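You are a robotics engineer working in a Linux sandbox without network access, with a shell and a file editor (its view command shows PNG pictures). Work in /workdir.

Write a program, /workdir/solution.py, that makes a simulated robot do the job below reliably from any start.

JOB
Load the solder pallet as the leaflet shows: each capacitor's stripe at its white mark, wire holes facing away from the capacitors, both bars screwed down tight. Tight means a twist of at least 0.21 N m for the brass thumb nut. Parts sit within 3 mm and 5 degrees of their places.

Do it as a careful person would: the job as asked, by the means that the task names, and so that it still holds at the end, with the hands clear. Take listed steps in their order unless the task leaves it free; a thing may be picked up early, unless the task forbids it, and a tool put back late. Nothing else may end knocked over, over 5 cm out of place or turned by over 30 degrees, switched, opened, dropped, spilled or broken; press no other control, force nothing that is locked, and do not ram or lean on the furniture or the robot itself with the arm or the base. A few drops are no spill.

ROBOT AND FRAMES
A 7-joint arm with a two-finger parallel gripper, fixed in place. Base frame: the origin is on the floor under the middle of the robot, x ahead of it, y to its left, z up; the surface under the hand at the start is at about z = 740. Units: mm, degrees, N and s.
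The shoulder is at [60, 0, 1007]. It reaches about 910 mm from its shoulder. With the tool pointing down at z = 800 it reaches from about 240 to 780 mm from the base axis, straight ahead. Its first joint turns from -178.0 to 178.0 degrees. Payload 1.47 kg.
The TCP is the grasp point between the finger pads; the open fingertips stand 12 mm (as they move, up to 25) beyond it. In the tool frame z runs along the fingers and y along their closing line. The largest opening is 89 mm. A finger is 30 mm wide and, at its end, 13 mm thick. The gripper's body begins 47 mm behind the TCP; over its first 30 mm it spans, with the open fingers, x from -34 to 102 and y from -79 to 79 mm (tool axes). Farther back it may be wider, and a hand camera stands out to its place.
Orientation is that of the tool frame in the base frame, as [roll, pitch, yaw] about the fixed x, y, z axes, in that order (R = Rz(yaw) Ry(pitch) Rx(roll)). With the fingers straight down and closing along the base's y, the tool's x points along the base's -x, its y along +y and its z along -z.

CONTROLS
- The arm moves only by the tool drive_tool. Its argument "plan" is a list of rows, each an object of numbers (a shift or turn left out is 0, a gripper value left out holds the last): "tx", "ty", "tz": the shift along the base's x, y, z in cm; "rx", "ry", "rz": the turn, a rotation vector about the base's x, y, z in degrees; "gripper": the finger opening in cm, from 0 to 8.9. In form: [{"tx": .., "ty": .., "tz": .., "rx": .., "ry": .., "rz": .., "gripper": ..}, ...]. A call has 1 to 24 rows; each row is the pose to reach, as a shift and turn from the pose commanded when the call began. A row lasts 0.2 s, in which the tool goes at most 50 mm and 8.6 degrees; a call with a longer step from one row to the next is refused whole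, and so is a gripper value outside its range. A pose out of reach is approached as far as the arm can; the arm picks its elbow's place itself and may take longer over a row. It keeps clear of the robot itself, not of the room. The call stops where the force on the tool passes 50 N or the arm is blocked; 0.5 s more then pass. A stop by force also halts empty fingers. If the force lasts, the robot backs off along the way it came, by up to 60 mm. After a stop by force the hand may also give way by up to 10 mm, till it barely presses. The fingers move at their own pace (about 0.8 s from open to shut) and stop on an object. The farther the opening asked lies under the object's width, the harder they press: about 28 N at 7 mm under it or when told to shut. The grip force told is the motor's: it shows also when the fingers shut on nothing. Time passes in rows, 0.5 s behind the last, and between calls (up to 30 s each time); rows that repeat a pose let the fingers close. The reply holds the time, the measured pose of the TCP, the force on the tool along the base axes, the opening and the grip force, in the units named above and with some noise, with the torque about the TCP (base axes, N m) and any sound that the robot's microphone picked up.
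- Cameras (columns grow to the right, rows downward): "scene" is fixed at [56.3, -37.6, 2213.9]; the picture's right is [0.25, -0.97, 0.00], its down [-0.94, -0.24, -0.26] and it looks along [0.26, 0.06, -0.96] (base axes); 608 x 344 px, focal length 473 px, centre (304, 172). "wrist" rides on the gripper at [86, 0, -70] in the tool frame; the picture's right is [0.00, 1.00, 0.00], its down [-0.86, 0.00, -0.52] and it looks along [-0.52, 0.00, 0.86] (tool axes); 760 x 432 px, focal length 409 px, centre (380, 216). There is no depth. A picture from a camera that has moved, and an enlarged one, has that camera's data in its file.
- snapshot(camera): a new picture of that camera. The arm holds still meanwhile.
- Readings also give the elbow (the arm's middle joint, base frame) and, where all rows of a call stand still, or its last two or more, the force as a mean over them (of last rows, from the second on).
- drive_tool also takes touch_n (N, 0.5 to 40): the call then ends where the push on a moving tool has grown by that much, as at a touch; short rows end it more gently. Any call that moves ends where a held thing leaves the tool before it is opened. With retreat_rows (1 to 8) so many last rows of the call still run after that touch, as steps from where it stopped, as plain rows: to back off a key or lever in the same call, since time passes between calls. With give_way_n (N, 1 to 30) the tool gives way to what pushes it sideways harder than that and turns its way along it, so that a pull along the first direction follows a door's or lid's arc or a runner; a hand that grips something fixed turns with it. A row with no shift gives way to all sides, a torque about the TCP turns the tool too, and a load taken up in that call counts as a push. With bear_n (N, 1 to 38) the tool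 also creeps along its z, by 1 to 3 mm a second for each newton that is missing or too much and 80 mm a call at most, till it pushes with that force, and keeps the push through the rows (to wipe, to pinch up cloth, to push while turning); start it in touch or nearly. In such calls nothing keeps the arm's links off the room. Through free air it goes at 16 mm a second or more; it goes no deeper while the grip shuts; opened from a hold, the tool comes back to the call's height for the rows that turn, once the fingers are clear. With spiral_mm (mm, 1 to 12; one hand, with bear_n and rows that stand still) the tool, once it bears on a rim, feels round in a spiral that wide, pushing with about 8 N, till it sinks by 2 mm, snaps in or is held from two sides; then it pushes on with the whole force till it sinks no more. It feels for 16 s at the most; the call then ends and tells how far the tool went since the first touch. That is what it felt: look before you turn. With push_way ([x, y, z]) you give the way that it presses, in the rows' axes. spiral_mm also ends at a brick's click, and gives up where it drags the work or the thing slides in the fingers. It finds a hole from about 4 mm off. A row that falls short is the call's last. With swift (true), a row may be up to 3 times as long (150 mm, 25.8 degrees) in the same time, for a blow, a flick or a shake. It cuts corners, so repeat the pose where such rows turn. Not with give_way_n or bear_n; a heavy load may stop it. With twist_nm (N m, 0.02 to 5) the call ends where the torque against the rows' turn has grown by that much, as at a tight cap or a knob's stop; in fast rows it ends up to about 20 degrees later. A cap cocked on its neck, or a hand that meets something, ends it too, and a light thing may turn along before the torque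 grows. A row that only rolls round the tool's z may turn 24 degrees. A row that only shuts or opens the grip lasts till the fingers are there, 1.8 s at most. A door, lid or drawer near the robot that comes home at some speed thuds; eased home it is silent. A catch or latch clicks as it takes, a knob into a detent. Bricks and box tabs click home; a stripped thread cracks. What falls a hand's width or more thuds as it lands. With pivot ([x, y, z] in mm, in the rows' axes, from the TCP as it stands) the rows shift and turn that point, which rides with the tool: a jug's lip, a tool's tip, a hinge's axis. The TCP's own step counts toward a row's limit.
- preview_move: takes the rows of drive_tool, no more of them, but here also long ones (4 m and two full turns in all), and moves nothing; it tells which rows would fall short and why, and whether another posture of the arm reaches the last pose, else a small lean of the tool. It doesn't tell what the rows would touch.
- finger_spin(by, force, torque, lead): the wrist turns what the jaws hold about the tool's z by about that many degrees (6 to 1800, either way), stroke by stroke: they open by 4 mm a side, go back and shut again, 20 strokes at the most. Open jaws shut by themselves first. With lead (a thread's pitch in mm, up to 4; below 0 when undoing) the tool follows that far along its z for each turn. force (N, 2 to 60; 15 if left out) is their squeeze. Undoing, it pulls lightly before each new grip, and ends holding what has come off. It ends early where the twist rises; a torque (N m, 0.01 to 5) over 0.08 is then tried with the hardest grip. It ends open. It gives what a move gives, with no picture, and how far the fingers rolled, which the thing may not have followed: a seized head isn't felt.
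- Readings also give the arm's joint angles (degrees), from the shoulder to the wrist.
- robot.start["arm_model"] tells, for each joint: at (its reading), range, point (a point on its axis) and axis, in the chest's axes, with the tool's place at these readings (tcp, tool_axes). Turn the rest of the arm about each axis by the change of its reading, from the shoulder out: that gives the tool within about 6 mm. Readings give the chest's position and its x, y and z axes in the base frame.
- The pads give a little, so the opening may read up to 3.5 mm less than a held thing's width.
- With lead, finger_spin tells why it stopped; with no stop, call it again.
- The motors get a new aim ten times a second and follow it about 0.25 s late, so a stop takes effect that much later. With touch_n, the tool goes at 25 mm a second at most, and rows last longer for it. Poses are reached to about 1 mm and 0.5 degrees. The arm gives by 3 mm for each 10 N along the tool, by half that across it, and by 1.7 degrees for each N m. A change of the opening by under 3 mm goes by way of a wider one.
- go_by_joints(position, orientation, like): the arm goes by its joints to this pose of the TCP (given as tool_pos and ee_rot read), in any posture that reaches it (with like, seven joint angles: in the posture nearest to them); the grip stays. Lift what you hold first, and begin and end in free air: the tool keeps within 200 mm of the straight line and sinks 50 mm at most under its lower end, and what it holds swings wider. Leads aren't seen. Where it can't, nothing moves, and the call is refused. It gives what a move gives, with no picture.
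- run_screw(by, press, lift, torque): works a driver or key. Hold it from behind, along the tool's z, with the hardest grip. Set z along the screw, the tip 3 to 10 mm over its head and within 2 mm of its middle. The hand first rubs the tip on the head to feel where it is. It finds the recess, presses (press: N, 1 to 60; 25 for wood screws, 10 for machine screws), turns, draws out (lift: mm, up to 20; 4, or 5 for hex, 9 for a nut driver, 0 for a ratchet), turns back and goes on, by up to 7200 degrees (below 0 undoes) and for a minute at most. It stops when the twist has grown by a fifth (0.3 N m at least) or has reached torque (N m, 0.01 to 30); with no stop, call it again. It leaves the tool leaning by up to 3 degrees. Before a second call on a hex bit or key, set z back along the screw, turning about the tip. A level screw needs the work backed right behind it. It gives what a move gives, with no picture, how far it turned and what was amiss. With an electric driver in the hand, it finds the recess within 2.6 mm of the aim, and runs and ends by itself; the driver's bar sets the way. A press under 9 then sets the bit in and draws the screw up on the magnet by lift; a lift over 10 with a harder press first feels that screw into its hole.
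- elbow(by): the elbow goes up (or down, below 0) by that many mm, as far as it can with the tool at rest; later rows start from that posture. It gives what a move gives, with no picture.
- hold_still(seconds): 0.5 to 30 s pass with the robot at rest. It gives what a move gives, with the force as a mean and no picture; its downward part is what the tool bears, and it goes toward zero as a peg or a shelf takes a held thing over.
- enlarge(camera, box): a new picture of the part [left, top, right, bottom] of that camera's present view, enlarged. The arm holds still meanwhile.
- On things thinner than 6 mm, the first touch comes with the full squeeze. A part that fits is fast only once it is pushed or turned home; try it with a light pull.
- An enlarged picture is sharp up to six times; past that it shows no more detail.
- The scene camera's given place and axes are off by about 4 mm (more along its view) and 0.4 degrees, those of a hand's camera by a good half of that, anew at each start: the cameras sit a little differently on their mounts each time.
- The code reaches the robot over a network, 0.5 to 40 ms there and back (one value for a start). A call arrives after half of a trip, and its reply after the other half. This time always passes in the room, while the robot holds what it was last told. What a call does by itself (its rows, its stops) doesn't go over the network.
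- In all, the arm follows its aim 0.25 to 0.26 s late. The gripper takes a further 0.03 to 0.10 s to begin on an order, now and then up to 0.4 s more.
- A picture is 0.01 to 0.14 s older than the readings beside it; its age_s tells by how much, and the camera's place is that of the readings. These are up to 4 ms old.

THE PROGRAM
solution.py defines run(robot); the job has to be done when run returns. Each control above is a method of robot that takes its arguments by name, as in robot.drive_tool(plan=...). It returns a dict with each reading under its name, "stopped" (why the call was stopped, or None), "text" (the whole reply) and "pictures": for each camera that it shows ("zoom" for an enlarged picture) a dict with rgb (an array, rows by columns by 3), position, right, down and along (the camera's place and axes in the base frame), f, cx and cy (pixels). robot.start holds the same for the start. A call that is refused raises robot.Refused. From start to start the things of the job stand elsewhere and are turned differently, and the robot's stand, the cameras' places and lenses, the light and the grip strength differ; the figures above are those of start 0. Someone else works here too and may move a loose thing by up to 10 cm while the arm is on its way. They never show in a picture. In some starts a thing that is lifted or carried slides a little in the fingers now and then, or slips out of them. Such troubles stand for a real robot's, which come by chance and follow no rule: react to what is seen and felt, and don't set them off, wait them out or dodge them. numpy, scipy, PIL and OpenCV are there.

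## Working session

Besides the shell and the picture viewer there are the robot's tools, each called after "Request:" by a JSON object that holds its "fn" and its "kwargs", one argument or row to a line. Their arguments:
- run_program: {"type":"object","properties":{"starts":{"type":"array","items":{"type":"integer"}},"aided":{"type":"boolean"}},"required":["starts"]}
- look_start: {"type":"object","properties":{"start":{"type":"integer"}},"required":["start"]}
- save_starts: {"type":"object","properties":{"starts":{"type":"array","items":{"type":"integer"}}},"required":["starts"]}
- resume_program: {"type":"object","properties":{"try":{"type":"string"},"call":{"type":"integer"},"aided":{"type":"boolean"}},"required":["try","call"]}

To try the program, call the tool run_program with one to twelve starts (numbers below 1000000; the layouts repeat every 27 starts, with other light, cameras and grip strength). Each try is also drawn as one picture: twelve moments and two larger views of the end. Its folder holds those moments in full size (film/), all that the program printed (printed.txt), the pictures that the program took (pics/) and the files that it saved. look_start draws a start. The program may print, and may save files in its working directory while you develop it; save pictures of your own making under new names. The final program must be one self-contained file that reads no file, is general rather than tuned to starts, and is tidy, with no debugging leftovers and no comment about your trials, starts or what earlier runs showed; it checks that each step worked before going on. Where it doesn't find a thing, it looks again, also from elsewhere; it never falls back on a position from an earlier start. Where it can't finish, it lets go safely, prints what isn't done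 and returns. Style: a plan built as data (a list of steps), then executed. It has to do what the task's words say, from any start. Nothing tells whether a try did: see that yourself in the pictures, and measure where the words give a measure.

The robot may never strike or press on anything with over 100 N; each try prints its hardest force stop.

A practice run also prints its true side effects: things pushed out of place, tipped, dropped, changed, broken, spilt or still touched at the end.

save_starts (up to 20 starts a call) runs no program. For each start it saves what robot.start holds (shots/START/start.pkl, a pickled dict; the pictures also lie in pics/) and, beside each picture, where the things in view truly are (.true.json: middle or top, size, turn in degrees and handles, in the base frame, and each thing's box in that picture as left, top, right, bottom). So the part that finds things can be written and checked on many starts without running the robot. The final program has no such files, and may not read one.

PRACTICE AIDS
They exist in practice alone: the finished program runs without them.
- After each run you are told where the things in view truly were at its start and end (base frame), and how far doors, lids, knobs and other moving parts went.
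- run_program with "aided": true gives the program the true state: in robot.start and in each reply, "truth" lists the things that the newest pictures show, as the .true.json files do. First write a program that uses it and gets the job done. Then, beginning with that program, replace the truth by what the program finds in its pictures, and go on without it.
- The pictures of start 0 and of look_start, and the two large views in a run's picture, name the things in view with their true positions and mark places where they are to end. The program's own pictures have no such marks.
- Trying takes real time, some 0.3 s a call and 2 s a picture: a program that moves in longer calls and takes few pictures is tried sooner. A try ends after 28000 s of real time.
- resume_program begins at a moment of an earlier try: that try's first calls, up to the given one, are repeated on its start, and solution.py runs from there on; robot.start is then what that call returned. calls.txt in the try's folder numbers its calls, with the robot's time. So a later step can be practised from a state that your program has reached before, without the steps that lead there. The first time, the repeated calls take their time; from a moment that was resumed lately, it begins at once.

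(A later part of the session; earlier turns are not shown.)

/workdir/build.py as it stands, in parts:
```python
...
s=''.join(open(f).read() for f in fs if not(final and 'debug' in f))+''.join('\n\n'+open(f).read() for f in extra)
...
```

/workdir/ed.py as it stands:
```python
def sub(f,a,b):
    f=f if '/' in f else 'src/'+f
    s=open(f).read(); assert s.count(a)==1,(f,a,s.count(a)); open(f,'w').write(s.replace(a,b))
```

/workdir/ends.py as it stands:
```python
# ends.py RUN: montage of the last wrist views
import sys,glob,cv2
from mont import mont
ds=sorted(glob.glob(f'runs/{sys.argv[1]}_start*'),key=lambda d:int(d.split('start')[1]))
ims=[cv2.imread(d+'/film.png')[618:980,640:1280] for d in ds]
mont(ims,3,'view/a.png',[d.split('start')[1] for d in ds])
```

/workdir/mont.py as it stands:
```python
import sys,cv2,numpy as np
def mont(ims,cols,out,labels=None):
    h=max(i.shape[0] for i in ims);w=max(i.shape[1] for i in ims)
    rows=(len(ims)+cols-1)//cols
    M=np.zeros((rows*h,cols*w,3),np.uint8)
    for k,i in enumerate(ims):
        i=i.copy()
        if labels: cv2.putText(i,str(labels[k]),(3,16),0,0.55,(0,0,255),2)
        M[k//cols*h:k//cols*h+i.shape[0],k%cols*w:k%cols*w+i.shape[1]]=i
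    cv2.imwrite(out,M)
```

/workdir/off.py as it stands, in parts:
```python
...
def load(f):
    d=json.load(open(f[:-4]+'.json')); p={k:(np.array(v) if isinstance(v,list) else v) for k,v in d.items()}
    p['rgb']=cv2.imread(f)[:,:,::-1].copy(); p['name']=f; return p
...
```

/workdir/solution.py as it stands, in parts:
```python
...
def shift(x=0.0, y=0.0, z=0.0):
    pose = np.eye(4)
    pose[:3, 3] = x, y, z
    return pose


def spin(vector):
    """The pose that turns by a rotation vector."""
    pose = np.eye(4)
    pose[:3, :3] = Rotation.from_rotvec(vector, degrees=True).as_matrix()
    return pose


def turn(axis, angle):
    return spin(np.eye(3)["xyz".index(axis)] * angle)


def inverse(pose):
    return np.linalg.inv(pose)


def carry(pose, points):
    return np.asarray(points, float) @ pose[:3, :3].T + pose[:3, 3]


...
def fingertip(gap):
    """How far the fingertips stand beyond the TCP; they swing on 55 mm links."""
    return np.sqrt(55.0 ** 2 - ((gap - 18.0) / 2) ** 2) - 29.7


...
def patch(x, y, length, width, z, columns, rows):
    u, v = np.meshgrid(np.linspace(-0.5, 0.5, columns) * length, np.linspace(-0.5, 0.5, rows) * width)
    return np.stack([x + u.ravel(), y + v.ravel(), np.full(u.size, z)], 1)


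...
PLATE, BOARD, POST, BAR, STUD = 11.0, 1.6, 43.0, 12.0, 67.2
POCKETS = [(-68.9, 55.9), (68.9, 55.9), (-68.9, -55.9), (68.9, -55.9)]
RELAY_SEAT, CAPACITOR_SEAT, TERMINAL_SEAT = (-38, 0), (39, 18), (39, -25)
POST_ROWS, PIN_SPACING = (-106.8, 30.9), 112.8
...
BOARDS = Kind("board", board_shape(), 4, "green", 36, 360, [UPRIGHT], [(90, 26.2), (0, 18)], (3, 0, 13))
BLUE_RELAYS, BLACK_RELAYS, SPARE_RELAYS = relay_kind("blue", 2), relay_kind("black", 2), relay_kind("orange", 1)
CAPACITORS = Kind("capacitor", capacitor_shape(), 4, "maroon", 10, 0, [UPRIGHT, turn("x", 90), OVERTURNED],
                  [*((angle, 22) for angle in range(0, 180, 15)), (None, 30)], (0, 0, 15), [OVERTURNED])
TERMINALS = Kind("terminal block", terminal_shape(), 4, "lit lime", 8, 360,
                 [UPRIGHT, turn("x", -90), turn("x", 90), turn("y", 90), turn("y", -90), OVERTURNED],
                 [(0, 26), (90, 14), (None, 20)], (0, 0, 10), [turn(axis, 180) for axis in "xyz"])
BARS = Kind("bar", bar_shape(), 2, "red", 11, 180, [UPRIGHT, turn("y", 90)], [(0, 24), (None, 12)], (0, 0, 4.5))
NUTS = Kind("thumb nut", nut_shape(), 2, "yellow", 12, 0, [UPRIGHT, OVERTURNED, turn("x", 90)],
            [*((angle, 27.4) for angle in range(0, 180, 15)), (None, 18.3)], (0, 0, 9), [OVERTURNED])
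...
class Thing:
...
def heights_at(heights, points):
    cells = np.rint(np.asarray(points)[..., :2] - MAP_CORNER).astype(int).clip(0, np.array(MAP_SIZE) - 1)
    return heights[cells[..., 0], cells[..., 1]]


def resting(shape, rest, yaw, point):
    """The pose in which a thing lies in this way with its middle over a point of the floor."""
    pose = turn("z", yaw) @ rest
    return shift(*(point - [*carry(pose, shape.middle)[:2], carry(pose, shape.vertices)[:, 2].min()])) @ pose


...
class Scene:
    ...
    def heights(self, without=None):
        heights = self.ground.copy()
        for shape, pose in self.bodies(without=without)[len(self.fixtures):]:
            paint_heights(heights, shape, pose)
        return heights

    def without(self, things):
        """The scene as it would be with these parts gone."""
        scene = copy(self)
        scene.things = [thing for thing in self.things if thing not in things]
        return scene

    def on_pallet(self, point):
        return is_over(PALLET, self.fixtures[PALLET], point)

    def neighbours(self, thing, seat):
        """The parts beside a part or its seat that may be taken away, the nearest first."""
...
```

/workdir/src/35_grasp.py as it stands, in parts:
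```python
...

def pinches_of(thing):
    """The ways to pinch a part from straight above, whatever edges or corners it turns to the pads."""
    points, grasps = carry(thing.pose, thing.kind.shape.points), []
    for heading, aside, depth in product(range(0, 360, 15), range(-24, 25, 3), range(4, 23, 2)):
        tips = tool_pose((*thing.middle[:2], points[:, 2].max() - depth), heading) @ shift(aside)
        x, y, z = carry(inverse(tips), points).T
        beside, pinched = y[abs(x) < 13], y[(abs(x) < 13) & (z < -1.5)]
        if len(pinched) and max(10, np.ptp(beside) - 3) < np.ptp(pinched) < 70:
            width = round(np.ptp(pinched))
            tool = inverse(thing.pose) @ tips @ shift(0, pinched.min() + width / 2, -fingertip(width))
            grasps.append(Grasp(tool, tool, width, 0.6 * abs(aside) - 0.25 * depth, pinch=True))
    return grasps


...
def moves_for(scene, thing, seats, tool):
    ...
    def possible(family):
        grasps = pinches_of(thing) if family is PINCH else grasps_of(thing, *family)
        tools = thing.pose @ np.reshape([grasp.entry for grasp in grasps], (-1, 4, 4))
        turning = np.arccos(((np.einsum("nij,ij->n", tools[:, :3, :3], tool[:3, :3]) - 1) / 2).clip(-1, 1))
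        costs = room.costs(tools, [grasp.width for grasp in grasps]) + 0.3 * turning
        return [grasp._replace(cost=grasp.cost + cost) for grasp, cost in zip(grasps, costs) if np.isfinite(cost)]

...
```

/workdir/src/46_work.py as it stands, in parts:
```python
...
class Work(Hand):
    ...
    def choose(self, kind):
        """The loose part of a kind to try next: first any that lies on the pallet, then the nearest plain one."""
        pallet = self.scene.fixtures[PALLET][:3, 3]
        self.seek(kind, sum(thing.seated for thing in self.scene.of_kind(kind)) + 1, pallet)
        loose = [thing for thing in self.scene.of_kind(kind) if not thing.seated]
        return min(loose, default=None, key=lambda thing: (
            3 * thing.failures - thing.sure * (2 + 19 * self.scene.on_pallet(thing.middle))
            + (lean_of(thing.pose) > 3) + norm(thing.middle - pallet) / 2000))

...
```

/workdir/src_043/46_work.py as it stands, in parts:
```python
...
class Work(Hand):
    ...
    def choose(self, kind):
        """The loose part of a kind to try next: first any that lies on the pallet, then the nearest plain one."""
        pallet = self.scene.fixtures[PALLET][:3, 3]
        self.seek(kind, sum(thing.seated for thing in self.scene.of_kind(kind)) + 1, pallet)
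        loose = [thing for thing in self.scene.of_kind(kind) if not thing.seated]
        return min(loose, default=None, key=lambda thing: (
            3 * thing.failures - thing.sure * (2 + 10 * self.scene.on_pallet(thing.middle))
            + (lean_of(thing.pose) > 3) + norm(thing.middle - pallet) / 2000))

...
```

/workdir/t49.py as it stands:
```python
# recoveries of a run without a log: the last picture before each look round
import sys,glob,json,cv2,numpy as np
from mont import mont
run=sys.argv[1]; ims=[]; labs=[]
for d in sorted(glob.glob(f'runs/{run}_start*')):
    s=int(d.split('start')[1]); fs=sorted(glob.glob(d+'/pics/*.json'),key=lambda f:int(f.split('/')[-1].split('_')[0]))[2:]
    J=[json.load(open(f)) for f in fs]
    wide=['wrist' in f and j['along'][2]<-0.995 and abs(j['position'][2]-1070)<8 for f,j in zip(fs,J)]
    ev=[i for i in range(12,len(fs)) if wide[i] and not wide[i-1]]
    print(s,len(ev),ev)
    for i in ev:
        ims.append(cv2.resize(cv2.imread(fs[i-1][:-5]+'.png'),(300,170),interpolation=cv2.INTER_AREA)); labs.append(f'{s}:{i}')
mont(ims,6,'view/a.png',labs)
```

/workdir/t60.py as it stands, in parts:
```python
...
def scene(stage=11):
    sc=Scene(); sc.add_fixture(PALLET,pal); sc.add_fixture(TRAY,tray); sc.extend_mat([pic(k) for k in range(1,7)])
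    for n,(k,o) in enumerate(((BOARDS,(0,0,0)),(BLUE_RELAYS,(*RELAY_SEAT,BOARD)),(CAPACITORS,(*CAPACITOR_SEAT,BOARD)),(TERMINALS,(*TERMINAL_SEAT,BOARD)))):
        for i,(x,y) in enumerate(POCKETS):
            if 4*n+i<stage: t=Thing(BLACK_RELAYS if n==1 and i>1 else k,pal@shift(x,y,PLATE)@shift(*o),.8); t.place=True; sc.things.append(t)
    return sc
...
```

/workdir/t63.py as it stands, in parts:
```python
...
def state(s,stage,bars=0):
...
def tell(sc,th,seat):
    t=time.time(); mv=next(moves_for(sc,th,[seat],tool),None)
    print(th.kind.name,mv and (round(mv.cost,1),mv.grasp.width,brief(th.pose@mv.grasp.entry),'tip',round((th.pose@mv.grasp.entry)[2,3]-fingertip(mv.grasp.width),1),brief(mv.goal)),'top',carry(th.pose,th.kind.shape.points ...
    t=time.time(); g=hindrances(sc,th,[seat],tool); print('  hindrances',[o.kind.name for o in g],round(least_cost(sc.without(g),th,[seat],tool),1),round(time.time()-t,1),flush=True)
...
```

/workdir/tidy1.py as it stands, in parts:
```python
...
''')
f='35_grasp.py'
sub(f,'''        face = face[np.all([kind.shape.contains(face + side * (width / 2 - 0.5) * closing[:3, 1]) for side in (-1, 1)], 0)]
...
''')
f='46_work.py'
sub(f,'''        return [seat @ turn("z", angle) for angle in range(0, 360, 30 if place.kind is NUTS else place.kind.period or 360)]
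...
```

```bash
cd /workdir; echo == 261; sed -n '/FORCED DROP terminal block 2/,$p' runs/045_start261/log.txt | grep "FORCED\|TROUBLE\|ROOM\|ASIDE\|REFILL\|  move\|STEP\|study\|sits\|gone\|examine" | cut -c1-140 | head -48; echo == 254; sed -n '/FORCED DROP/,$p' runs/045_start254/log.txt | grep "FORCED\|TROUBLE\|ROOM\|ASIDE\|REFILL\|STEP\|CARRIER" | cut -c1-130 | head -44
```

```text
== 261
FORCED DROP terminal block 2 [529.85 113.23 792.  ]
TROUBLE dropped on purpose
  examine terminal block 0.48 (521.0 101.5 757.9 | 89.4 lean 90.0) free 0.01 (520.8 101.7 759.5 | 89.8 lean 94.3) rival 0.42
  study terminal block 0.45 (540.2 101.0 757.9 | -94.6 lean 90.0) free 0.88 (537.3 103.1 768.0 | -89.7 lean 56.2)
  sits the far right board [ 28.84 140.54  15.38] [   0.45 -123.83   -0.19]
TROUBLE there is no way to take the terminal block
ROOM terminal block (537.3 103.1 768.0 | -89.7 lean 56.2) ['capacitor', 'terminal block']
  examine capacitor 0.71 (552.2 100.8 752.6 | -89.9 lean 0.0) free 0.02 (552.4 101.4 753.3 | -89.9 lean 0.4) rival 0.20
  sits the far left board [ 0.45 -0.14  0.  ] [-0.   -0.    0.97]
  examine terminal block 0.81 (508.2 100.9 752.6 | -90.0 lean 0.0) free 0.01 (508.4 101.2 753.5 | -89.8 lean 0.6) rival 0.54
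  sits the far left board [-0.54  0.03  0.  ] [-0.    0.   -0.11]
  examine terminal block 0.81 (537.2 103.3 768.0 | -90.1 lean 56.2) free 0.02 (537.5 104.0 769.3 | -89.6 lean 55.0) rival 0.43
  sits the far right board [ 28.76 140.73  15.38] [   0.02 -123.83   -0.42]
TROUBLE there is no way to take the terminal block
  move 45.64 27 (511.0 100.7 784.9 | 15.0 lean 0.0) -> (492.7 -197.9 771.1 | 105.0 lean 0.0)
  examine terminal block 0.87 (537.2 103.1 768.0 | -89.7 lean 56.2) free 0.02 (537.6 103.2 769.0 | -89.6 lean 55.8) rival 0.51
  sits the far right board [ 28.75 140.55  15.38] [   0.49 -123.83   -0.17]
  move 45.30 27 (511.0 100.4 784.9 | 15.0 lean 0.0) -> (492.8 -197.9 771.1 | 105.0 lean 0.0)
  move 14.05 26 (491.3 -186.7 773.0 | 90.2 lean 13.8) -> (490.0 -171.3 770.5 | 90.0 lean 20.0)
  examine terminal block 0.52 (490.3 -164.9 754.2 | 0.7 lean 56.2) free 0.02 (490.3 -164.9 753.5 | 0.1 lean 57.3) rival 0.36
  study terminal block 0.79 (494.7 -200.5 740.0 | 0.5 lean 0.0) free 0.80 (494.8 -200.6 740.2 | 0.5 lean 0.5)
  sits the far right board [ -13.66 -163.1   -12.6 ] [-0.   -0.   90.58]
  move 0.81 14 (494.7 -200.5 773.3 | -179.5 lean 0.0) -> (508.4 -37.4 785.9 | 89.9 lean 0.0)
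TROUBLE something is in the fingers' way at the terminal block
ROOM terminal block (608.1 499.8 740.0 | -52.0 lean 0.0) []
  move 19.51 26 (612.4 503.2 776.5 | 38.0 lean 10.0) -> (510.0 -134.4 776.5 | 90.0 lean 10.0)
  examine terminal block 0.80 (608.2 499.3 740.0 | -52.1 lean 0.0) free 0.01 (608.3 499.4 741.0 | -52.1 lean 0.6) rival 0.51
  sits the far right board [ 99.76 536.68 -12.6 ] [-0.    0.   37.97]
  move 6.25 26 (615.6 505.1 776.5 | 37.9 lean 15.0) -> (510.0 -130.4 776.5 | 90.0 lean 15.0)
  move 0.78 14 (511.0 -142.4 773.3 | 0.0 lean 0.0) -> (508.4 -37.4 785.9 | -90.1 lean 0.0)
  examine terminal block 0.82 (510.9 -141.9 740.0 | -0.1 lean 0.0) free 0.00 (510.7 -141.9 739.9 | 0.0 lean 0.7) rival 0.71
  sits the far right board [   2.52 -104.5   -12.6 ] [-0.   -0.   90.01]
  move 0.30 14 (510.9 -141.9 773.3 | -0.1 lean 0.0) -> (508.4 -37.4 785.9 | -90.1 lean 0.0)
TROUBLE something is in the fingers' way at the terminal block
  move 1.87 14 (510.9 -141.9 773.3 | 179.9 lean 0.0) -> (508.4 -37.4 785.9 | 89.9 lean 0.0)
  examine terminal block 0.83 (511.2 -142.2 740.0 | -0.2 lean 0.0) free 0.01 (510.9 -142.2 740.8 | -0.2 lean 0.7) rival 0.52
  sits the far right board [   2.79 -104.79  -12.6 ] [-0.   -0.   89.84]
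  move 1.15 14 (511.2 -142.2 773.3 | 179.8 lean 0.0) -> (508.4 -37.4 785.9 | 89.9 lean 0.0)
  sits the far right pocket [ 0.05  0.25 -0.  ] [ 0.   -0.   -0.18]
  examine terminal block 0.82 (509.0 -36.9 752.6 | -90.7 lean 0.0) free 0.04 (508.4 -36.7 753.3 | -90.2 lean 2.1) rival 0.68
  sits the far right board [0.68 0.67 0.  ] [-0.    0.   -0.54]
STEP take the hand away cpu 181.66
== 254
FORCED DROP terminal block 1 [485.17  17.67 792.  ]
TROUBLE dropped on purpose
FORCED DROP terminal block 2 [477.68  13.44 792.  ]
TROUBLE dropped on purpose
ROOM terminal block (471.6 0.5 763.9 | -44.8 lean 90.0) ['terminal block', 'capacitor']
ASIDE capacitor (500.3 0.1 752.6 | -89.8 lean 0.0) the far left board
ASIDE terminal block (471.6 0.5 763.9 | -44.8 lean 90.0) None
TROUBLE the arm was stopped in row 6: the held thing left the tool; the commanded pose is now the measured one
ASIDE terminal block (454.9 -25.7 751.0 | -95.3 lean 0.0) None
TROUBLE the terminal block is not where it was seen
ROOM terminal block (456.4 -23.2 751.0 | -94.7 lean 0.0) ['terminal block']
TROUBLE the terminal block is not where it was seen
ASIDE terminal block (481.8 -1.9 751.0 | 176.9 lean 0.0) None
TROUBLE something is in the fingers' way at the terminal block
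ROOM terminal block (456.4 -23.2 751.0 | -94.7 lean 0.0) ['terminal block']
ASIDE terminal block (479.7 -1.3 781.2 | -2.0 lean 36.4) None
TROUBLE something is in the fingers' way at the terminal block
ASIDE terminal block (451.2 -18.7 751.0 | -95.6 lean 0.0) None
TROUBLE the arm was stopped in row 3: the held thing left the tool; the commanded pose is now the measured one
ROOM terminal block (475.7 -11.0 751.0 | -3.3 lean 0.0) []
ASIDE terminal block (475.7 -11.0 751.0 | -3.3 lean 0.0) None
REFILL capacitor the far left board
  CARRIER 0.40 [ -0.76 -14.87] 0.18
TROUBLE the board is not in the far left pocket
TROUBLE the arm fell short
TROUBLE the arm fell short
ROOM board (380.1 -260.5 740.0 | -150.0 lean 0.0) ['blue relay']
ASIDE blue relay (483.4 53.9 754.7 | 89.3 lean 4.6) None
TROUBLE the board has turned in the fingers
REFILL blue relay the far left board
REFILL terminal block the far left board
TROUBLE something is in the fingers' way at the terminal block
STEP take the hand away cpu 230.65
```

```bash
cd /workdir; export OMP_NUM_THREADS=1 OPENBLAS_NUM_THREADS=1
python - <<'E'
from ed import sub
sub('46_work.py','''(2 + 19 * self.scene.on_pallet(thing.middle))''','''(2 + 10 * self.scene.on_pallet(thing.middle))''')
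sub('35_grasp.py','''def pinches_of(thing):
    """The ways to pinch a part from straight above, whatever edges or corners it turns to the pads."""
''','''def pinches_of(thing, heights):
    """The ways to pinch a part, and nothing else, from straight above, whatever corners it turns to the pads."""
''')
sub('35_grasp.py','''        if len(pinched) and max(10, np.ptp(beside) - 3) < np.ptp(pinched) < 70:
            width = round(np.ptp(pinched))
            tool = inverse(thing.pose) @ tips @ shift(0, pinched.min() + width / 2, -fingertip(width))
''','''        width = round(np.ptp(pinched)) if len(pinched) else 0
        if not 10 < width < 70 or width < np.ptp(beside) - 3:
            continue
        tips = tips @ shift(y=pinched.min() + width / 2)
        if heights_at(heights, carry(tips, patch(0, 0, 30, width, 0, 9, 9))).max() < tips[2, 3]:
            tool = inverse(thing.pose) @ tips @ shift(z=-fingertip(width))
''')
sub('35_grasp.py','''pinches_of(thing) if family''','''pinches_of(thing, heights) if family''')
E
sed -n 62,80p src/35_grasp.py
cat > t69.py <<'E'
from t63 import *
sc,pic,P,pal=state(253,15); seat=pal@shift(*POCKETS[3],PLATE)@shift(*TERMINAL_SEAT,BOARD)
R=seat.copy(); R[:3,3]=0
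th=Thing(TERMINALS,shift(488.4,158.8,770.7)@spin([-27.89,-136.33,-1.47])@R,.8); sc.things.append(th); th.failures=2
tell(sc,th,seat); tell(sc.without(sc.neighbours(th,seat)),th,seat)
sc,pic,P,pal=state(259,16,2); th=Thing(NUTS,pickle.load(open('p042.pkl','rb'))[1],.8); sc.things.append(th); th.failures=2
tell(sc,th,pal@shift(POST_ROWS[0],0,61.6))
for k in (BARS,BOARDS,BLUE_RELAYS,CAPACITORS):
    th=Thing(k,resting(k.shape,turn('y',40),20,np.array([600,-250,740.])),.8); s=sc.without([]); print(k.name,len(pinches_of(th,s.heights())))
E
python t69.py | sed 's/np.float64//g'; python build.py final; python chk.py | grep -v "unused local"; awk 'length>120' solution.py | wc -l; grep -c -i "debug\|[^a-z_]log(" solution.py; diff final_043.py solution.py | grep -c '^[<>]'
```

```text
def pinches_of(thing, heights):
    """The ways to pinch a part, and nothing else, from straight above, whatever corners it turns to the pads."""
    points, grasps = carry(thing.pose, thing.kind.shape.points), []
    for heading, aside, depth in product(range(0, 360, 15), range(-24, 25, 3), range(4, 23, 2)):
        tips = tool_pose((*thing.middle[:2], points[:, 2].max() - depth), heading) @ shift(aside)
        x, y, z = carry(inverse(tips), points).T
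        beside, pinched = y[abs(x) < 13], y[(abs(x) < 13) & (z < -1.5)]
        width = round(np.ptp(pinched)) if len(pinched) else 0
        if not 10 < width < 70 or width < np.ptp(beside) - 3:
            continue
        tips = tips @ shift(y=pinched.min() + width / 2)
        if heights_at(heights, carry(tips, patch(0, 0, 30, width, 0, 9, 9))).max() < tips[2, 3]:
            tool = inverse(thing.pose) @ tips @ shift(z=-fingertip(width))
            grasps.append(Grasp(tool, tool, width, 0.6 * abs(aside) - 0.25 * depth, pinch=True))
    return grasps


class Room:
terminal block None top 776.5 6.4
  hindrances ['capacitor', 'terminal block'] 31.0 38.0
terminal block ((31.0), 31, '(482.4 160.3 785.4 | 90.0 lean 0.0)', 'tip', (760.5), '(443.8 -281.9 757.8 | 99.3 lean 40.9)') top 776.5 8.2
  hindrances [] 31.0 17.3
thumb nut None top 781.8 8.9
  hindrances ['bar'] 44.6 33.0
bar 714
board 0
blue relay 830
capacitor 778
2278 lines
unused {'run'}
unused methods set()
0
1
35
```

```bash
cd /workdir; grep -n -i "debug\|[^a-z_]log(" solution.py; grep -n -i "open(\|truth\|pickle\|import os" solution.py; cp solution.py final_046.py; cp -r src src_046
```

```text
714:    slope = gaussian_filter1d(np.log(light + 0.2 * picture.grey.mean()), 4, order=1, mode="wrap")
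```

Request:
{"fn": "run_program", "kwargs": {
  "starts": [277,278,279,280,281,282,283,284,285,286,287,288]
}}

```text
start 277: the program ran to its end; ended at 1360 s after 658 calls; force stops 0; side effects: none; picture: runs/046_start277/film.png
truly, at the start (base frame, mm): small circuit board middle [319.0, -483.0, 753.0], turned 93.0 degrees; small circuit board middle [323.0, -330.0, 753.0], turned -112.0 degrees; small circuit board middle [435.0, -602.0, 753.0], turned 102.0 degrees; small circuit board middle [453.0, -354.0, 753.0], turned -104.0 degrees; blue power relay middle [267.0, 57.0, 755.0], turned -177.0 degrees; blue power relay middle [536.0, 376.0, 755.0], turned 50.0 degrees; black power relay middle [381.0, 347.0, 755.0], turned -81.0 degrees; black power relay middle [663.0, 223.0, 755.0], turned 157.0 degrees; capacitor middle [573.0, 129.0, 767.0], turned 141.0 degrees; capacitor middle [492.0, 211.0, 767.0], turned -125.0 degrees; capacitor middle [418.0, 193.0, 767.0], turned 104.0 degrees; capacitor middle [322.0, 283.0, 767.0], turned 168.0 degrees; terminal block middle [503.0, 271.0, 762.0], turned -68.0 degrees; terminal block middle [363.0, 207.0, 762.0], turned 107.0 degrees; terminal block middle [655.0, 14.0, 750.0], turned -179.0 degrees; terminal block middle [485.0, 130.0, 762.0], turned 99.0 degrees
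truly, at the end (base frame, mm): small circuit board middle [370.0, -11.0, 764.0], turned -90.0 degrees; small circuit board middle [483.0, -10.0, 764.0], turned -90.0 degrees; small circuit board middle [371.0, -149.0, 764.0], turned -90.0 degrees; small circuit board middle [483.0, -149.0, 764.0], turned -90.0 degrees; blue power relay middle [483.0, 28.0, 768.0], turned 90.0 degrees; blue power relay middle [483.0, -112.0, 768.0], turned -90.0 degrees; black power relay middle [372.0, -111.0, 768.0], turned 90.0 degrees; black power relay middle [371.0, 27.0, 768.0], turned -90.0 degrees; capacitor middle [501.0, -49.0, 768.0], turned -90.0 degrees; capacitor middle [389.0, -50.0, 768.0], turned -90.0 degrees; capacitor middle [501.0, -189.0, 768.0], turned -91.0 degrees; capacitor middle [390.0, -188.0, 768.0], turned -91.0 degrees; terminal block middle [347.0, -188.0, 763.0], turned -90.0 degrees; terminal block middle [345.0, -50.0, 763.0], turned -90.0 degrees; terminal block middle [458.0, -189.0, 763.0], turned -90.0 degrees; terminal block middle [458.0, -49.0, 763.0], turned -90.0 degrees

start 278: the program ran to its end; ended at 1316 s after 645 calls; force stops 0; side effects: none; picture: runs/046_start278/film.png
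truly, at the start (base frame, mm): small circuit board middle [427.0, -483.0, 753.0], turned -112.0 degrees; small circuit board middle [424.0, -301.0, 753.0], turned -92.0 degrees; small circuit board middle [557.0, -442.0, 753.0], turned -96.0 degrees; small circuit board middle [533.0, -277.0, 753.0], turned -91.0 degrees; blue power relay middle [510.0, 431.0, 755.0], turned -20.0 degrees; blue power relay middle [391.0, 407.0, 755.0], turned -6.0 degrees; black power relay middle [497.0, 332.0, 767.0], turned 180.0 degrees; black power relay middle [776.0, 367.0, 755.0], turned 90.0 degrees; capacitor middle [717.0, 138.0, 755.0], turned 36.0 degrees; capacitor middle [604.0, 239.0, 767.0], turned -68.0 degrees; capacitor middle [525.0, 248.0, 767.0], turned -99.0 degrees; capacitor middle [448.0, 183.0, 767.0], turned 113.0 degrees; terminal block middle [684.0, 263.0, 762.0], turned 114.0 degrees; terminal block middle [688.0, 180.0, 762.0], turned 28.0 degrees; terminal block middle [568.0, 408.0, 750.0], turned -103.0 degrees; terminal block middle [707.0, -39.0, 750.0], turned 119.0 degrees
truly, at the end (base frame, mm): small circuit board middle [471.0, -99.0, 764.0], turned -90.0 degrees; small circuit board middle [582.0, -99.0, 764.0], turned -90.0 degrees; small circuit board middle [470.0, 39.0, 764.0], turned -90.0 degrees; small circuit board middle [583.0, 39.0, 764.0], turned -90.0 degrees; blue power relay middle [582.0, -61.0, 768.0], turned 90.0 degrees; blue power relay middle [583.0, 78.0, 768.0], turned 90.0 degrees; black power relay middle [470.0, 77.0, 768.0], turned 90.0 degrees; black power relay middle [470.0, -61.0, 768.0], turned -90.0 degrees; capacitor middle [601.0, -138.0, 768.0], turned -89.0 degrees; capacitor middle [489.0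, -138.0, 768.0], turned -90.0 degrees; capacitor middle [488.0, 1.0, 768.0], turned -90.0 degrees; capacitor middle [601.0, 1.0, 768.0], turned -91.0 degrees; terminal block middle [445.0, 0.0, 763.0], turned -90.0 degrees; terminal block middle [557.0, -138.0, 763.0], turned -90.0 degrees; terminal block middle [446.0, -139.0, 763.0], turned -89.0 degrees; terminal block middle [559.0, 0.0, 763.0], turned -90.0 degrees

start 279: the program ran to its end; ended at 1361 s after 651 calls; force stops 0; side effects: none; picture: runs/046_start279/film.png
truly, at the start (base frame, mm): small circuit board middle [431.0, -399.0, 753.0], turned -86.0 degrees; small circuit board middle [432.0, -242.0, 753.0], turned -93.0 degrees; small circuit board middle [533.0, -362.0, 753.0], turned -90.0 degrees; small circuit board middle [540.0, -217.0, 753.0], turned -93.0 degrees; blue power relay middle [440.0, 384.0, 767.0], turned -180.0 degrees; blue power relay middle [673.0, 391.0, 767.0], turned 85.0 degrees; black power relay middle [635.0, 451.0, 755.0], turned -116.0 degrees; black power relay middle [486.0, 477.0, 755.0], turned -23.0 degrees; capacitor middle [683.0, 171.0, 755.0], turned 30.0 degrees; capacitor middle [592.0, 311.0, 767.0], turned -125.0 degrees; capacitor middle [551.0, 298.0, 767.0], turned 2.0 degrees; capacitor middle [443.0, 294.0, 767.0], turned 96.0 degrees; terminal block middle [605.0, 237.0, 762.0], turned -134.0 degrees; terminal block middle [714.0, 442.0, 750.0], turned -30.0 degrees; terminal block middle [787.0, 275.0, 750.0], turned 129.0 degrees; terminal block middle [398.0, 445.0, 750.0], turned 66.0 degrees
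truly, at the end (base frame, mm): small circuit board middle [470.0, -49.0, 764.0], turned -90.0 degrees; small circuit board middle [582.0, -49.0, 764.0], turned -90.0 degrees; small circuit board middle [471.0, 89.0, 764.0], turned -90.0 degrees; small circuit board middle [582.0, 89.0, 764.0], turned -90.0 degrees; blue power relay middle [582.0, 127.0, 768.0], turned 90.0 degrees; blue power relay middle [583.0, -11.0, 768.0], turned -90.0 degrees; black power relay middle [471.0, 128.0, 768.0], turned 90.0 degrees; black power relay middle [470.0, -11.0, 768.0], turned 90.0 degrees; capacitor middle [600.0, 50.0, 768.0], turned -91.0 degrees; capacitor middle [488.0, -87.0, 768.0], turned -90.0 degrees; capacitor middle [600.0, -88.0, 768.0], turned -89.0 degrees; capacitor middle [489.0, 51.0, 768.0], turned -90.0 degrees; terminal block middle [557.0, 50.0, 763.0], turned -90.0 degrees; terminal block middle [445.0, -87.0, 763.0], turned -90.0 degrees; terminal block middle [558.0, -87.0, 763.0], turned -90.0 degrees; terminal block middle [447.0, 50.0, 763.0], turned -89.0 degrees

start 280: the program ran to its end; ended at 1353 s after 662 calls; force stops 0; side effects: none; picture: runs/046_start280/film.png
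truly, at the start (base frame, mm): small circuit board middle [334.0, -287.0, 753.0], turned -89.0 degrees; small circuit board middle [312.0, -117.0, 753.0], turned -88.0 degrees; small circuit board middle [474.0, -288.0, 753.0], turned -80.0 degrees; small circuit board middle [440.0, -125.0, 753.0], turned -103.0 degrees; blue power relay middle [290.0, 551.0, 755.0], turned -98.0 degrees; blue power relay middle [644.0, 304.0, 755.0], turned 84.0 degrees; black power relay middle [418.0, 559.0, 755.0], turned 23.0 degrees; black power relay middle [540.0, 563.0, 755.0], turned -107.0 degrees; capacitor middle [553.0, 411.0, 767.0], turned -70.0 degrees; capacitor middle [492.0, 411.0, 767.0], turned -125.0 degrees; capacitor middle [407.0, 421.0, 767.0], turned 91.0 degrees; capacitor middle [322.0, 424.0, 767.0], turned 122.0 degrees; terminal block middle [653.0, 380.0, 750.0], turned 177.0 degrees; terminal block middle [649.0, 136.0, 750.0], turned -143.0 degrees; hold-down bar middle [705.0, -210.0, 746.0], turned 1.0 degrees; hold-down bar middle [643.0, -173.0, 746.0], turned 8.0 degrees
truly, at the end (base frame, mm): small circuit board middle [372.0, 50.0, 764.0], turned -90.0 degrees; small circuit board middle [484.0, 50.0, 764.0], turned -90.0 degrees; small circuit board middle [371.0, 188.0, 764.0], turned -90.0 degrees; small circuit board middle [484.0, 189.0, 764.0], turned -90.0 degrees; blue power relay middle [484.0, 88.0, 768.0], turned -90.0 degrees; blue power relay middle [484.0, 228.0, 768.0], turned -90.0 degrees; black power relay middle [371.0, 226.0, 768.0], turned -90.0 degrees; black power relay middle [372.0, 88.0, 768.0], turned 90.0 degrees; capacitor middle [389.0, 149.0, 768.0], turned -90.0 degrees; capacitor middle [502.0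, 151.0, 768.0], turned -90.0 degrees; capacitor middle [502.0, 12.0, 768.0], turned -90.0 degrees; capacitor middle [390.0, 11.0, 768.0], turned -90.0 degrees; terminal block middle [347.0, 149.0, 763.0], turned -89.0 degrees; terminal block middle [347.0, 11.0, 763.0], turned -90.0 degrees; terminal block middle [459.0, 12.0, 763.0], turned -90.0 degrees; terminal block middle [458.0, 150.0, 763.0], turned -90.0 degrees

start 281: the program ran to its end; ended at 1309 s after 602 calls; force stops 0; side effects: none; picture: runs/046_start281/film.png
truly, at the start (base frame, mm): small circuit board middle [313.0, -507.0, 753.0], turned -76.0 degrees; small circuit board middle [328.0, -303.0, 753.0], turned -100.0 degrees; small circuit board middle [442.0, -422.0, 753.0], turned -94.0 degrees; small circuit board middle [444.0, -271.0, 753.0], turned -80.0 degrees; blue power relay middle [285.0, 398.0, 755.0], turned -115.0 degrees; blue power relay middle [573.0, 397.0, 755.0], turned 85.0 degrees; black power relay middle [353.0, 335.0, 767.0], turned -179.0 degrees; black power relay middle [412.0, 256.0, 767.0], turned -94.0 degrees; capacitor middle [579.0, 134.0, 755.0], turned -87.0 degrees; capacitor middle [534.0, 310.0, 767.0], turned 3.0 degrees; capacitor middle [501.0, 263.0, 767.0], turned -71.0 degrees; capacitor middle [364.0, 199.0, 767.0], turned 127.0 degrees; terminal block middle [264.0, 153.0, 750.0], turned -38.0 degrees; terminal block middle [621.0, 132.0, 750.0], turned -13.0 degrees; terminal block middle [357.0, 415.0, 750.0], turned -47.0 degrees; terminal block middle [671.0, -95.0, 750.0], turned 18.0 degrees
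truly, at the end (base frame, mm): small circuit board middle [371.0, -99.0, 764.0], turned -90.0 degrees; small circuit board middle [483.0, -100.0, 764.0], turned -90.0 degrees; small circuit board middle [371.0, 39.0, 764.0], turned -90.0 degrees; small circuit board middle [483.0, 39.0, 764.0], turned -90.0 degrees; blue power relay middle [484.0, 76.0, 768.0], turned 90.0 degrees; blue power relay middle [482.0, -62.0, 768.0], turned -90.0 degrees; black power relay middle [371.0, -61.0, 768.0], turned 90.0 degrees; black power relay middle [371.0, 76.0, 768.0], turned 90.0 degrees; capacitor middle [501.0, 0.0, 768.0], turned -89.0 degrees; capacitor middle [389.0, -138.0, 768.0], turned -90.0 degrees; capacitor middle [389.0, 0.0, 768.0], turned -90.0 degrees; capacitor middle [501.0, -139.0, 768.0], turned -90.0 degrees; terminal block middle [459.0, 0.0, 763.0], turned -90.0 degrees; terminal block middle [457.0, -139.0, 763.0], turned -90.0 degrees; terminal block middle [346.0, -139.0, 763.0], turned -90.0 degrees; terminal block middle [345.0, -1.0, 763.0], turned -90.0 degrees

start 282: the program ran to its end; ended at 1365 s after 666 calls; force stops 0; side effects: none; picture: runs/046_start282/film.png
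truly, at the start (base frame, mm): small circuit board middle [371.0, -313.0, 753.0], turned -89.0 degrees; small circuit board middle [388.0, -171.0, 753.0], turned -87.0 degrees; small circuit board middle [480.0, -323.0, 753.0], turned -94.0 degrees; small circuit board middle [498.0, -172.0, 753.0], turned -83.0 degrees; blue power relay middle [456.0, 529.0, 755.0], turned 146.0 degrees; blue power relay middle [590.0, 524.0, 755.0], turned 150.0 degrees; black power relay middle [379.0, 508.0, 755.0], turned -20.0 degrees; black power relay middle [627.0, 289.0, 767.0], turned 71.0 degrees; capacitor middle [596.0, 356.0, 767.0], turned 28.0 degrees; capacitor middle [546.0, 358.0, 767.0], turned -126.0 degrees; capacitor middle [458.0, 302.0, 767.0], turned -159.0 degrees; capacitor middle [334.0, 297.0, 755.0], turned 98.0 degrees; terminal block middle [442.0, 420.0, 762.0], turned -152.0 degrees; terminal block middle [699.0, 294.0, 750.0], turned 138.0 degrees; terminal block middle [321.0, 251.0, 750.0], turned -47.0 degrees; terminal block middle [699.0, 191.0, 750.0], turned -74.0 degrees
truly, at the end (base frame, mm): small circuit board middle [420.0, 1.0, 764.0], turned -90.0 degrees; small circuit board middle [533.0, 0.0, 764.0], turned -90.0 degrees; small circuit board middle [421.0, 139.0, 764.0], turned -90.0 degrees; small circuit board middle [533.0, 139.0, 764.0], turned -90.0 degrees; blue power relay middle [533.0, 177.0, 768.0], turned 90.0 degrees; blue power relay middle [534.0, 38.0, 768.0], turned -90.0 degrees; black power relay middle [420.0, 39.0, 768.0], turned -90.0 degrees; black power relay middle [421.0, 177.0, 768.0], turned -90.0 degrees; capacitor middle [438.0, -38.0, 768.0], turned -89.0 degrees; capacitor middle [439.0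, 101.0, 768.0], turned -90.0 degrees; capacitor middle [551.0, 100.0, 768.0], turned -90.0 degrees; capacitor middle [552.0, -39.0, 768.0], turned -90.0 degrees; terminal block middle [395.0, -38.0, 763.0], turned -90.0 degrees; terminal block middle [396.0, 101.0, 763.0], turned -90.0 degrees; terminal block middle [508.0, 101.0, 763.0], turned -90.0 degrees; terminal block middle [509.0, -39.0, 763.0], turned -90.0 degrees

start 283: the program ran to its end; ended at 1250 s after 577 calls; force stops 0; side effects: none; picture: runs/046_start283/film.png
truly, at the start (base frame, mm): small circuit board middle [371.0, -490.0, 753.0], turned 79.0 degrees; small circuit board middle [382.0, -335.0, 753.0], turned -77.0 degrees; small circuit board middle [508.0, -510.0, 753.0], turned -87.0 degrees; small circuit board middle [501.0, -316.0, 753.0], turned -90.0 degrees; blue power relay middle [389.0, 373.0, 755.0], turned 43.0 degrees; blue power relay middle [705.0, 75.0, 755.0], turned -41.0 degrees; black power relay middle [451.0, 284.0, 767.0], turned -180.0 degrees; black power relay middle [510.0, 353.0, 755.0], turned -93.0 degrees; capacitor middle [583.0, 281.0, 767.0], turned -105.0 degrees; capacitor middle [560.0, 209.0, 767.0], turned 12.0 degrees; capacitor middle [510.0, 198.0, 767.0], turned 155.0 degrees; capacitor middle [420.0, 142.0, 767.0], turned -92.0 degrees; terminal block middle [309.0, 206.0, 750.0], turned -85.0 degrees; terminal block middle [686.0, 300.0, 750.0], turned 13.0 degrees; terminal block middle [613.0, 350.0, 750.0], turned -51.0 degrees; terminal block middle [488.0, 153.0, 762.0], turned -72.0 degrees
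truly, at the end (base frame, mm): small circuit board middle [421.0, -11.0, 764.0], turned -90.0 degrees; small circuit board middle [533.0, -149.0, 764.0], turned -90.0 degrees; small circuit board middle [421.0, -149.0, 764.0], turned -90.0 degrees; small circuit board middle [533.0, -11.0, 764.0], turned -90.0 degrees; blue power relay middle [533.0, -111.0, 768.0], turned -90.0 degrees; blue power relay middle [533.0, 26.0, 768.0], turned 90.0 degrees; black power relay middle [421.0, 27.0, 768.0], turned -91.0 degrees; black power relay middle [421.0, -111.0, 768.0], turned 90.0 degrees; capacitor middle [439.0, -189.0, 768.0], turned -90.0 degrees; capacitor middle [439.0, -50.0, 768.0], turned -89.0 degrees; capacitor middle [551.0, -188.0, 768.0], turned -91.0 degrees; capacitor middle [551.0, -51.0, 768.0], turned -91.0 degrees; terminal block middle [508.0, -188.0, 763.0], turned -90.0 degrees; terminal block middle [397.0, -50.0, 763.0], turned -90.0 degrees; terminal block middle [396.0, -188.0, 763.0], turned -90.0 degrees; terminal block middle [508.0, -50.0, 763.0], turned -90.0 degrees

start 284: the program ran to its end; ended at 1393 s after 675 calls; force stops 0; side effects: none; picture: runs/046_start284/film.png
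truly, at the start (base frame, mm): small circuit board middle [419.0, -461.0, 753.0], turned -77.0 degrees; small circuit board middle [422.0, -288.0, 753.0], turned -102.0 degrees; small circuit board middle [536.0, -425.0, 753.0], turned -95.0 degrees; small circuit board middle [543.0, -272.0, 753.0], turned -92.0 degrees; blue power relay middle [463.0, 404.0, 755.0], turned -13.0 degrees; blue power relay middle [365.0, 179.0, 755.0], turned 29.0 degrees; black power relay middle [677.0, 398.0, 755.0], turned 66.0 degrees; black power relay middle [669.0, 332.0, 767.0], turned -180.0 degrees; capacitor middle [614.0, 260.0, 767.0], turned 140.0 degrees; capacitor middle [540.0, 180.0, 767.0], turned -77.0 degrees; capacitor middle [517.0, 259.0, 767.0], turned -30.0 degrees; capacitor middle [456.0, 258.0, 767.0], turned -100.0 degrees; terminal block middle [759.0, 311.0, 750.0], turned 96.0 degrees; terminal block middle [741.0, -70.0, 750.0], turned 159.0 degrees; terminal block middle [690.0, 63.0, 750.0], turned -71.0 degrees; terminal block middle [577.0, 392.0, 750.0], turned 161.0 degrees
truly, at the end (base frame, mm): small circuit board middle [471.0, -98.0, 764.0], turned -90.0 degrees; small circuit board middle [583.0, -99.0, 764.0], turned -90.0 degrees; small circuit board middle [471.0, 39.0, 764.0], turned -90.0 degrees; small circuit board middle [583.0, 39.0, 764.0], turned -90.0 degrees; blue power relay middle [583.0, -61.0, 768.0], turned 90.0 degrees; blue power relay middle [583.0, 77.0, 768.0], turned -91.0 degrees; black power relay middle [471.0, -60.0, 768.0], turned -90.0 degrees; black power relay middle [471.0, 77.0, 768.0], turned -90.0 degrees; capacitor middle [490.0, -137.0, 768.0], turned -91.0 degrees; capacitor middle [601.0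, 0.0, 768.0], turned -91.0 degrees; capacitor middle [490.0, 0.0, 768.0], turned -90.0 degrees; capacitor middle [601.0, -138.0, 768.0], turned -90.0 degrees; terminal block middle [447.0, 0.0, 763.0], turned -90.0 degrees; terminal block middle [558.0, -138.0, 763.0], turned -90.0 degrees; terminal block middle [558.0, 0.0, 763.0], turned -90.0 degrees; terminal block middle [447.0, -137.0, 763.0], turned -90.0 degrees

start 285: the program ran to its end; ended at 1521 s after 732 calls; force stops 0; side effects: none; picture: runs/046_start285/film.png
truly, at the start (base frame, mm): small circuit board middle [410.0, -271.0, 753.0], turned 93.0 degrees; small circuit board middle [411.0, -117.0, 753.0], turned -89.0 degrees; small circuit board middle [551.0, -270.0, 753.0], turned -94.0 degrees; small circuit board middle [538.0, -115.0, 753.0], turned -92.0 degrees; blue power relay middle [395.0, 553.0, 755.0], turned -60.0 degrees; blue power relay middle [706.0, 234.0, 755.0], turned -164.0 degrees; black power relay middle [784.0, 395.0, 755.0], turned -85.0 degrees; black power relay middle [742.0, 330.0, 755.0], turned -129.0 degrees; capacitor middle [629.0, 403.0, 767.0], turned -110.0 degrees; capacitor middle [597.0, 349.0, 767.0], turned -49.0 degrees; capacitor middle [455.0, 414.0, 767.0], turned -136.0 degrees; capacitor middle [411.0, 371.0, 767.0], turned 66.0 degrees; terminal block middle [474.0, 582.0, 750.0], turned 171.0 degrees; terminal block middle [554.0, 326.0, 762.0], turned -115.0 degrees; terminal block middle [422.0, 283.0, 747.0], turned 179.0 degrees; terminal block middle [590.0, 567.0, 750.0], turned 142.0 degrees
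truly, at the end (base frame, mm): small circuit board middle [470.0, 52.0, 764.0], turned -90.0 degrees; small circuit board middle [583.0, 50.0, 764.0], turned -90.0 degrees; small circuit board middle [471.0, 190.0, 764.0], turned -90.0 degrees; small circuit board middle [583.0, 188.0, 764.0], turned -90.0 degrees; blue power relay middle [583.0, 88.0, 768.0], turned 89.0 degrees; blue power relay middle [583.0, 226.0, 768.0], turned 90.0 degrees; black power relay middle [471.0, 90.0, 768.0], turned 90.0 degrees; black power relay middle [472.0, 228.0, 768.0], turned 90.0 degrees; capacitor middle [489.0, 150.0, 768.0], turned -90.0 degrees; capacitor middle [601.0, 150.0, 768.0], turned -90.0 degrees; capacitor middle [488.0, 13.0, 768.0], turned -90.0 degrees; capacitor middle [602.0, 11.0, 768.0], turned -90.0 degrees; terminal block middle [447.0, 150.0, 763.0], turned -90.0 degrees; terminal block middle [558.0, 149.0, 763.0], turned -90.0 degrees; terminal block middle [445.0, 12.0, 763.0], turned -90.0 degrees; terminal block middle [559.0, 12.0, 763.0], turned -90.0 degrees

start 286: the program ran to its end; ended at 1234 s after 585 calls; force stops 0; side effects: none; picture: runs/046_start286/film.png
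truly, at the start (base frame, mm): small circuit board middle [338.0, -393.0, 753.0], turned -93.0 degrees; small circuit board middle [444.0, -404.0, 753.0], turned -90.0 degrees; small circuit board middle [432.0, -249.0, 753.0], turned -98.0 degrees; blue power relay middle [280.0, 452.0, 755.0], turned -23.0 degrees; blue power relay middle [653.0, 429.0, 755.0], turned 120.0 degrees; black power relay middle [401.0, 384.0, 767.0], turned -180.0 degrees; black power relay middle [671.0, 277.0, 755.0], turned -30.0 degrees; capacitor middle [527.0, 262.0, 767.0], turned -142.0 degrees; capacitor middle [492.0, 311.0, 767.0], turned -125.0 degrees; capacitor middle [460.0, 256.0, 767.0], turned -115.0 degrees; capacitor middle [358.0, 223.0, 767.0], turned -76.0 degrees; terminal block middle [497.0, 447.0, 750.0], turned 176.0 degrees; terminal block middle [581.0, -33.0, 750.0], turned 118.0 degrees; terminal block middle [268.0, 363.0, 750.0], turned -147.0 degrees; terminal block middle [289.0, 231.0, 750.0], turned 129.0 degrees; hold-down bar middle [619.0, -306.0, 746.0], turned -15.0 degrees
truly, at the end (base frame, mm): small circuit board middle [370.0, 89.0, 764.0], turned -90.0 degrees; small circuit board middle [483.0, 89.0, 764.0], turned -90.0 degrees; small circuit board middle [371.0, -48.0, 764.0], turned -90.0 degrees; small circuit board middle [483.0, -49.0, 764.0], turned -90.0 degrees; blue power relay middle [483.0, 127.0, 768.0], turned 89.0 degrees; blue power relay middle [483.0, -11.0, 768.0], turned -90.0 degrees; black power relay middle [371.0, -10.0, 768.0], turned 90.0 degrees; black power relay middle [370.0, 127.0, 768.0], turned 90.0 degrees; capacitor middle [388.0, 50.0, 768.0], turned -90.0 degrees; capacitor middle [389.0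, -87.0, 768.0], turned -90.0 degrees; capacitor middle [501.0, -88.0, 768.0], turned -90.0 degrees; capacitor middle [501.0, 50.0, 768.0], turned -90.0 degrees; terminal block middle [346.0, -88.0, 763.0], turned -90.0 degrees; terminal block middle [458.0, 50.0, 763.0], turned -90.0 degrees; terminal block middle [345.0, 50.0, 763.0], turned -90.0 degrees; terminal block middle [458.0, -88.0, 763.0], turned -90.0 degrees

start 287: the program ran to its end; ended at 1392 s after 690 calls; force stops 0; side effects: none; picture: runs/046_start287/film.png
truly, at the start (base frame, mm): small circuit board middle [287.0, -417.0, 753.0], turned -91.0 degrees; small circuit board middle [265.0, -269.0, 753.0], turned -100.0 degrees; small circuit board middle [399.0, -428.0, 753.0], turned -79.0 degrees; small circuit board middle [382.0, -265.0, 753.0], turned -81.0 degrees; blue power relay middle [461.0, 407.0, 755.0], turned -103.0 degrees; blue power relay middle [502.0, 328.0, 767.0], turned 107.0 degrees; black power relay middle [531.0, 404.0, 755.0], turned 165.0 degrees; black power relay middle [626.0, 281.0, 755.0], turned 163.0 degrees; capacitor middle [604.0, 216.0, 755.0], turned 18.0 degrees; capacitor middle [438.0, 278.0, 767.0], turned 76.0 degrees; capacitor middle [379.0, 280.0, 767.0], turned 12.0 degrees; capacitor middle [321.0, 261.0, 767.0], turned -100.0 degrees; terminal block middle [620.0, 78.0, 750.0], turned -152.0 degrees; terminal block middle [351.0, 421.0, 750.0], turned -108.0 degrees; terminal block middle [215.0, 45.0, 750.0], turned -95.0 degrees; terminal block middle [228.0, 378.0, 750.0], turned -180.0 degrees
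truly, at the end (base frame, mm): small circuit board middle [321.0, 38.0, 764.0], turned -90.0 degrees; small circuit board middle [434.0, -99.0, 764.0], turned -90.0 degrees; small circuit board middle [322.0, -100.0, 764.0], turned -90.0 degrees; small circuit board middle [434.0, 39.0, 764.0], turned -90.0 degrees; blue power relay middle [434.0, 77.0, 768.0], turned 90.0 degrees; blue power relay middle [434.0, -61.0, 768.0], turned 90.0 degrees; black power relay middle [322.0, -62.0, 768.0], turned -90.0 degrees; black power relay middle [322.0, 77.0, 768.0], turned -90.0 degrees; capacitor middle [340.0, -139.0, 768.0], turned -90.0 degrees; capacitor middle [340.0, -1.0, 768.0], turned -90.0 degrees; capacitor middle [452.0, -138.0, 768.0], turned -89.0 degrees; capacitor middle [452.0, 0.0, 768.0], turned -89.0 degrees; terminal block middle [409.0, -138.0, 763.0], turned -90.0 degrees; terminal block middle [296.0, -139.0, 763.0], turned -90.0 degrees; terminal block middle [409.0, -1.0, 763.0], turned -90.0 degrees; terminal block middle [297.0, -1.0, 763.0], turned -90.0 degrees

start 288: the program ran to its end; ended at 1290 s after 617 calls; force stops 0; side effects: none; picture: runs/046_start288/film.png
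truly, at the start (base frame, mm): small circuit board middle [370.0, -408.0, 753.0], turned -70.0 degrees; small circuit board middle [375.0, -143.0, 753.0], turned 1.0 degrees; small circuit board middle [491.0, -357.0, 753.0], turned -95.0 degrees; small circuit board middle [492.0, -170.0, 753.0], turned -87.0 degrees; blue power relay middle [517.0, 520.0, 755.0], turned -93.0 degrees; blue power relay middle [585.0, 440.0, 767.0], turned 89.0 degrees; black power relay middle [435.0, 520.0, 755.0], turned 21.0 degrees; black power relay middle [706.0, 400.0, 755.0], turned 91.0 degrees; capacitor middle [597.0, 356.0, 767.0], turned -69.0 degrees; capacitor middle [527.0, 297.0, 767.0], turned 94.0 degrees; capacitor middle [443.0, 355.0, 767.0], turned 167.0 degrees; capacitor middle [320.0, 341.0, 755.0], turned -104.0 degrees; terminal block middle [732.0, 311.0, 750.0], turned -7.0 degrees; terminal block middle [608.0, 402.0, 762.0], turned -1.0 degrees; terminal block middle [419.0, 299.0, 762.0], turned -20.0 degrees; terminal block middle [608.0, 499.0, 750.0], turned -52.0 degrees
truly, at the end (base frame, mm): small circuit board middle [421.0, 1.0, 764.0], turned -90.0 degrees; small circuit board middle [533.0, 139.0, 764.0], turned -90.0 degrees; small circuit board middle [421.0, 139.0, 764.0], turned -90.0 degrees; small circuit board middle [533.0, 2.0, 764.0], turned -90.0 degrees; blue power relay middle [533.0, 40.0, 768.0], turned 90.0 degrees; blue power relay middle [533.0, 177.0, 768.0], turned -90.0 degrees; black power relay middle [421.0, 39.0, 768.0], turned -90.0 degrees; black power relay middle [421.0, 177.0, 768.0], turned -90.0 degrees; capacitor middle [439.0, 100.0, 768.0], turned -90.0 degrees; capacitor middle [552.0, 99.0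, 768.0], turned -90.0 degrees; capacitor middle [552.0, -37.0, 768.0], turned -90.0 degrees; capacitor middle [440.0, -37.0, 768.0], turned -90.0 degrees; terminal block middle [509.0, -37.0, 763.0], turned -90.0 degrees; terminal block middle [396.0, 100.0, 763.0], turned -90.0 degrees; terminal block middle [509.0, 99.0, 763.0], turned -90.0 degrees; terminal block middle [397.0, -38.0, 763.0], turned -89.0 degrees
```

```bash
cd /workdir; export OMP_NUM_THREADS=1 OPENBLAS_NUM_THREADS=1; cmp solution.py final_046.py && echo same; cat runs/046_*/printed.txt | wc -c; python t49.py 046; cp view/a.png view/rec046.png; python ends.py 046; python - <<'E'
import cv2; im=cv2.imread('/workdir/view/a.png'); cv2.imwrite('/workdir/view/ends046.png',cv2.resize(im,None,fx=.8,fy=.8,interpolation=cv2.INTER_AREA))
E
python t47.py 046; cp view/a.png view/nuts046.png
```

```text
same
0
277 0 []
278 0 []
279 0 []
280 0 []
281 1 [27]
282 5 [13, 37, 41, 45, 67]
283 0 []
284 4 [65, 86, 113, 153]
285 1 [136]
286 0 []
287 1 [37]
288 2 [79, 126]
```

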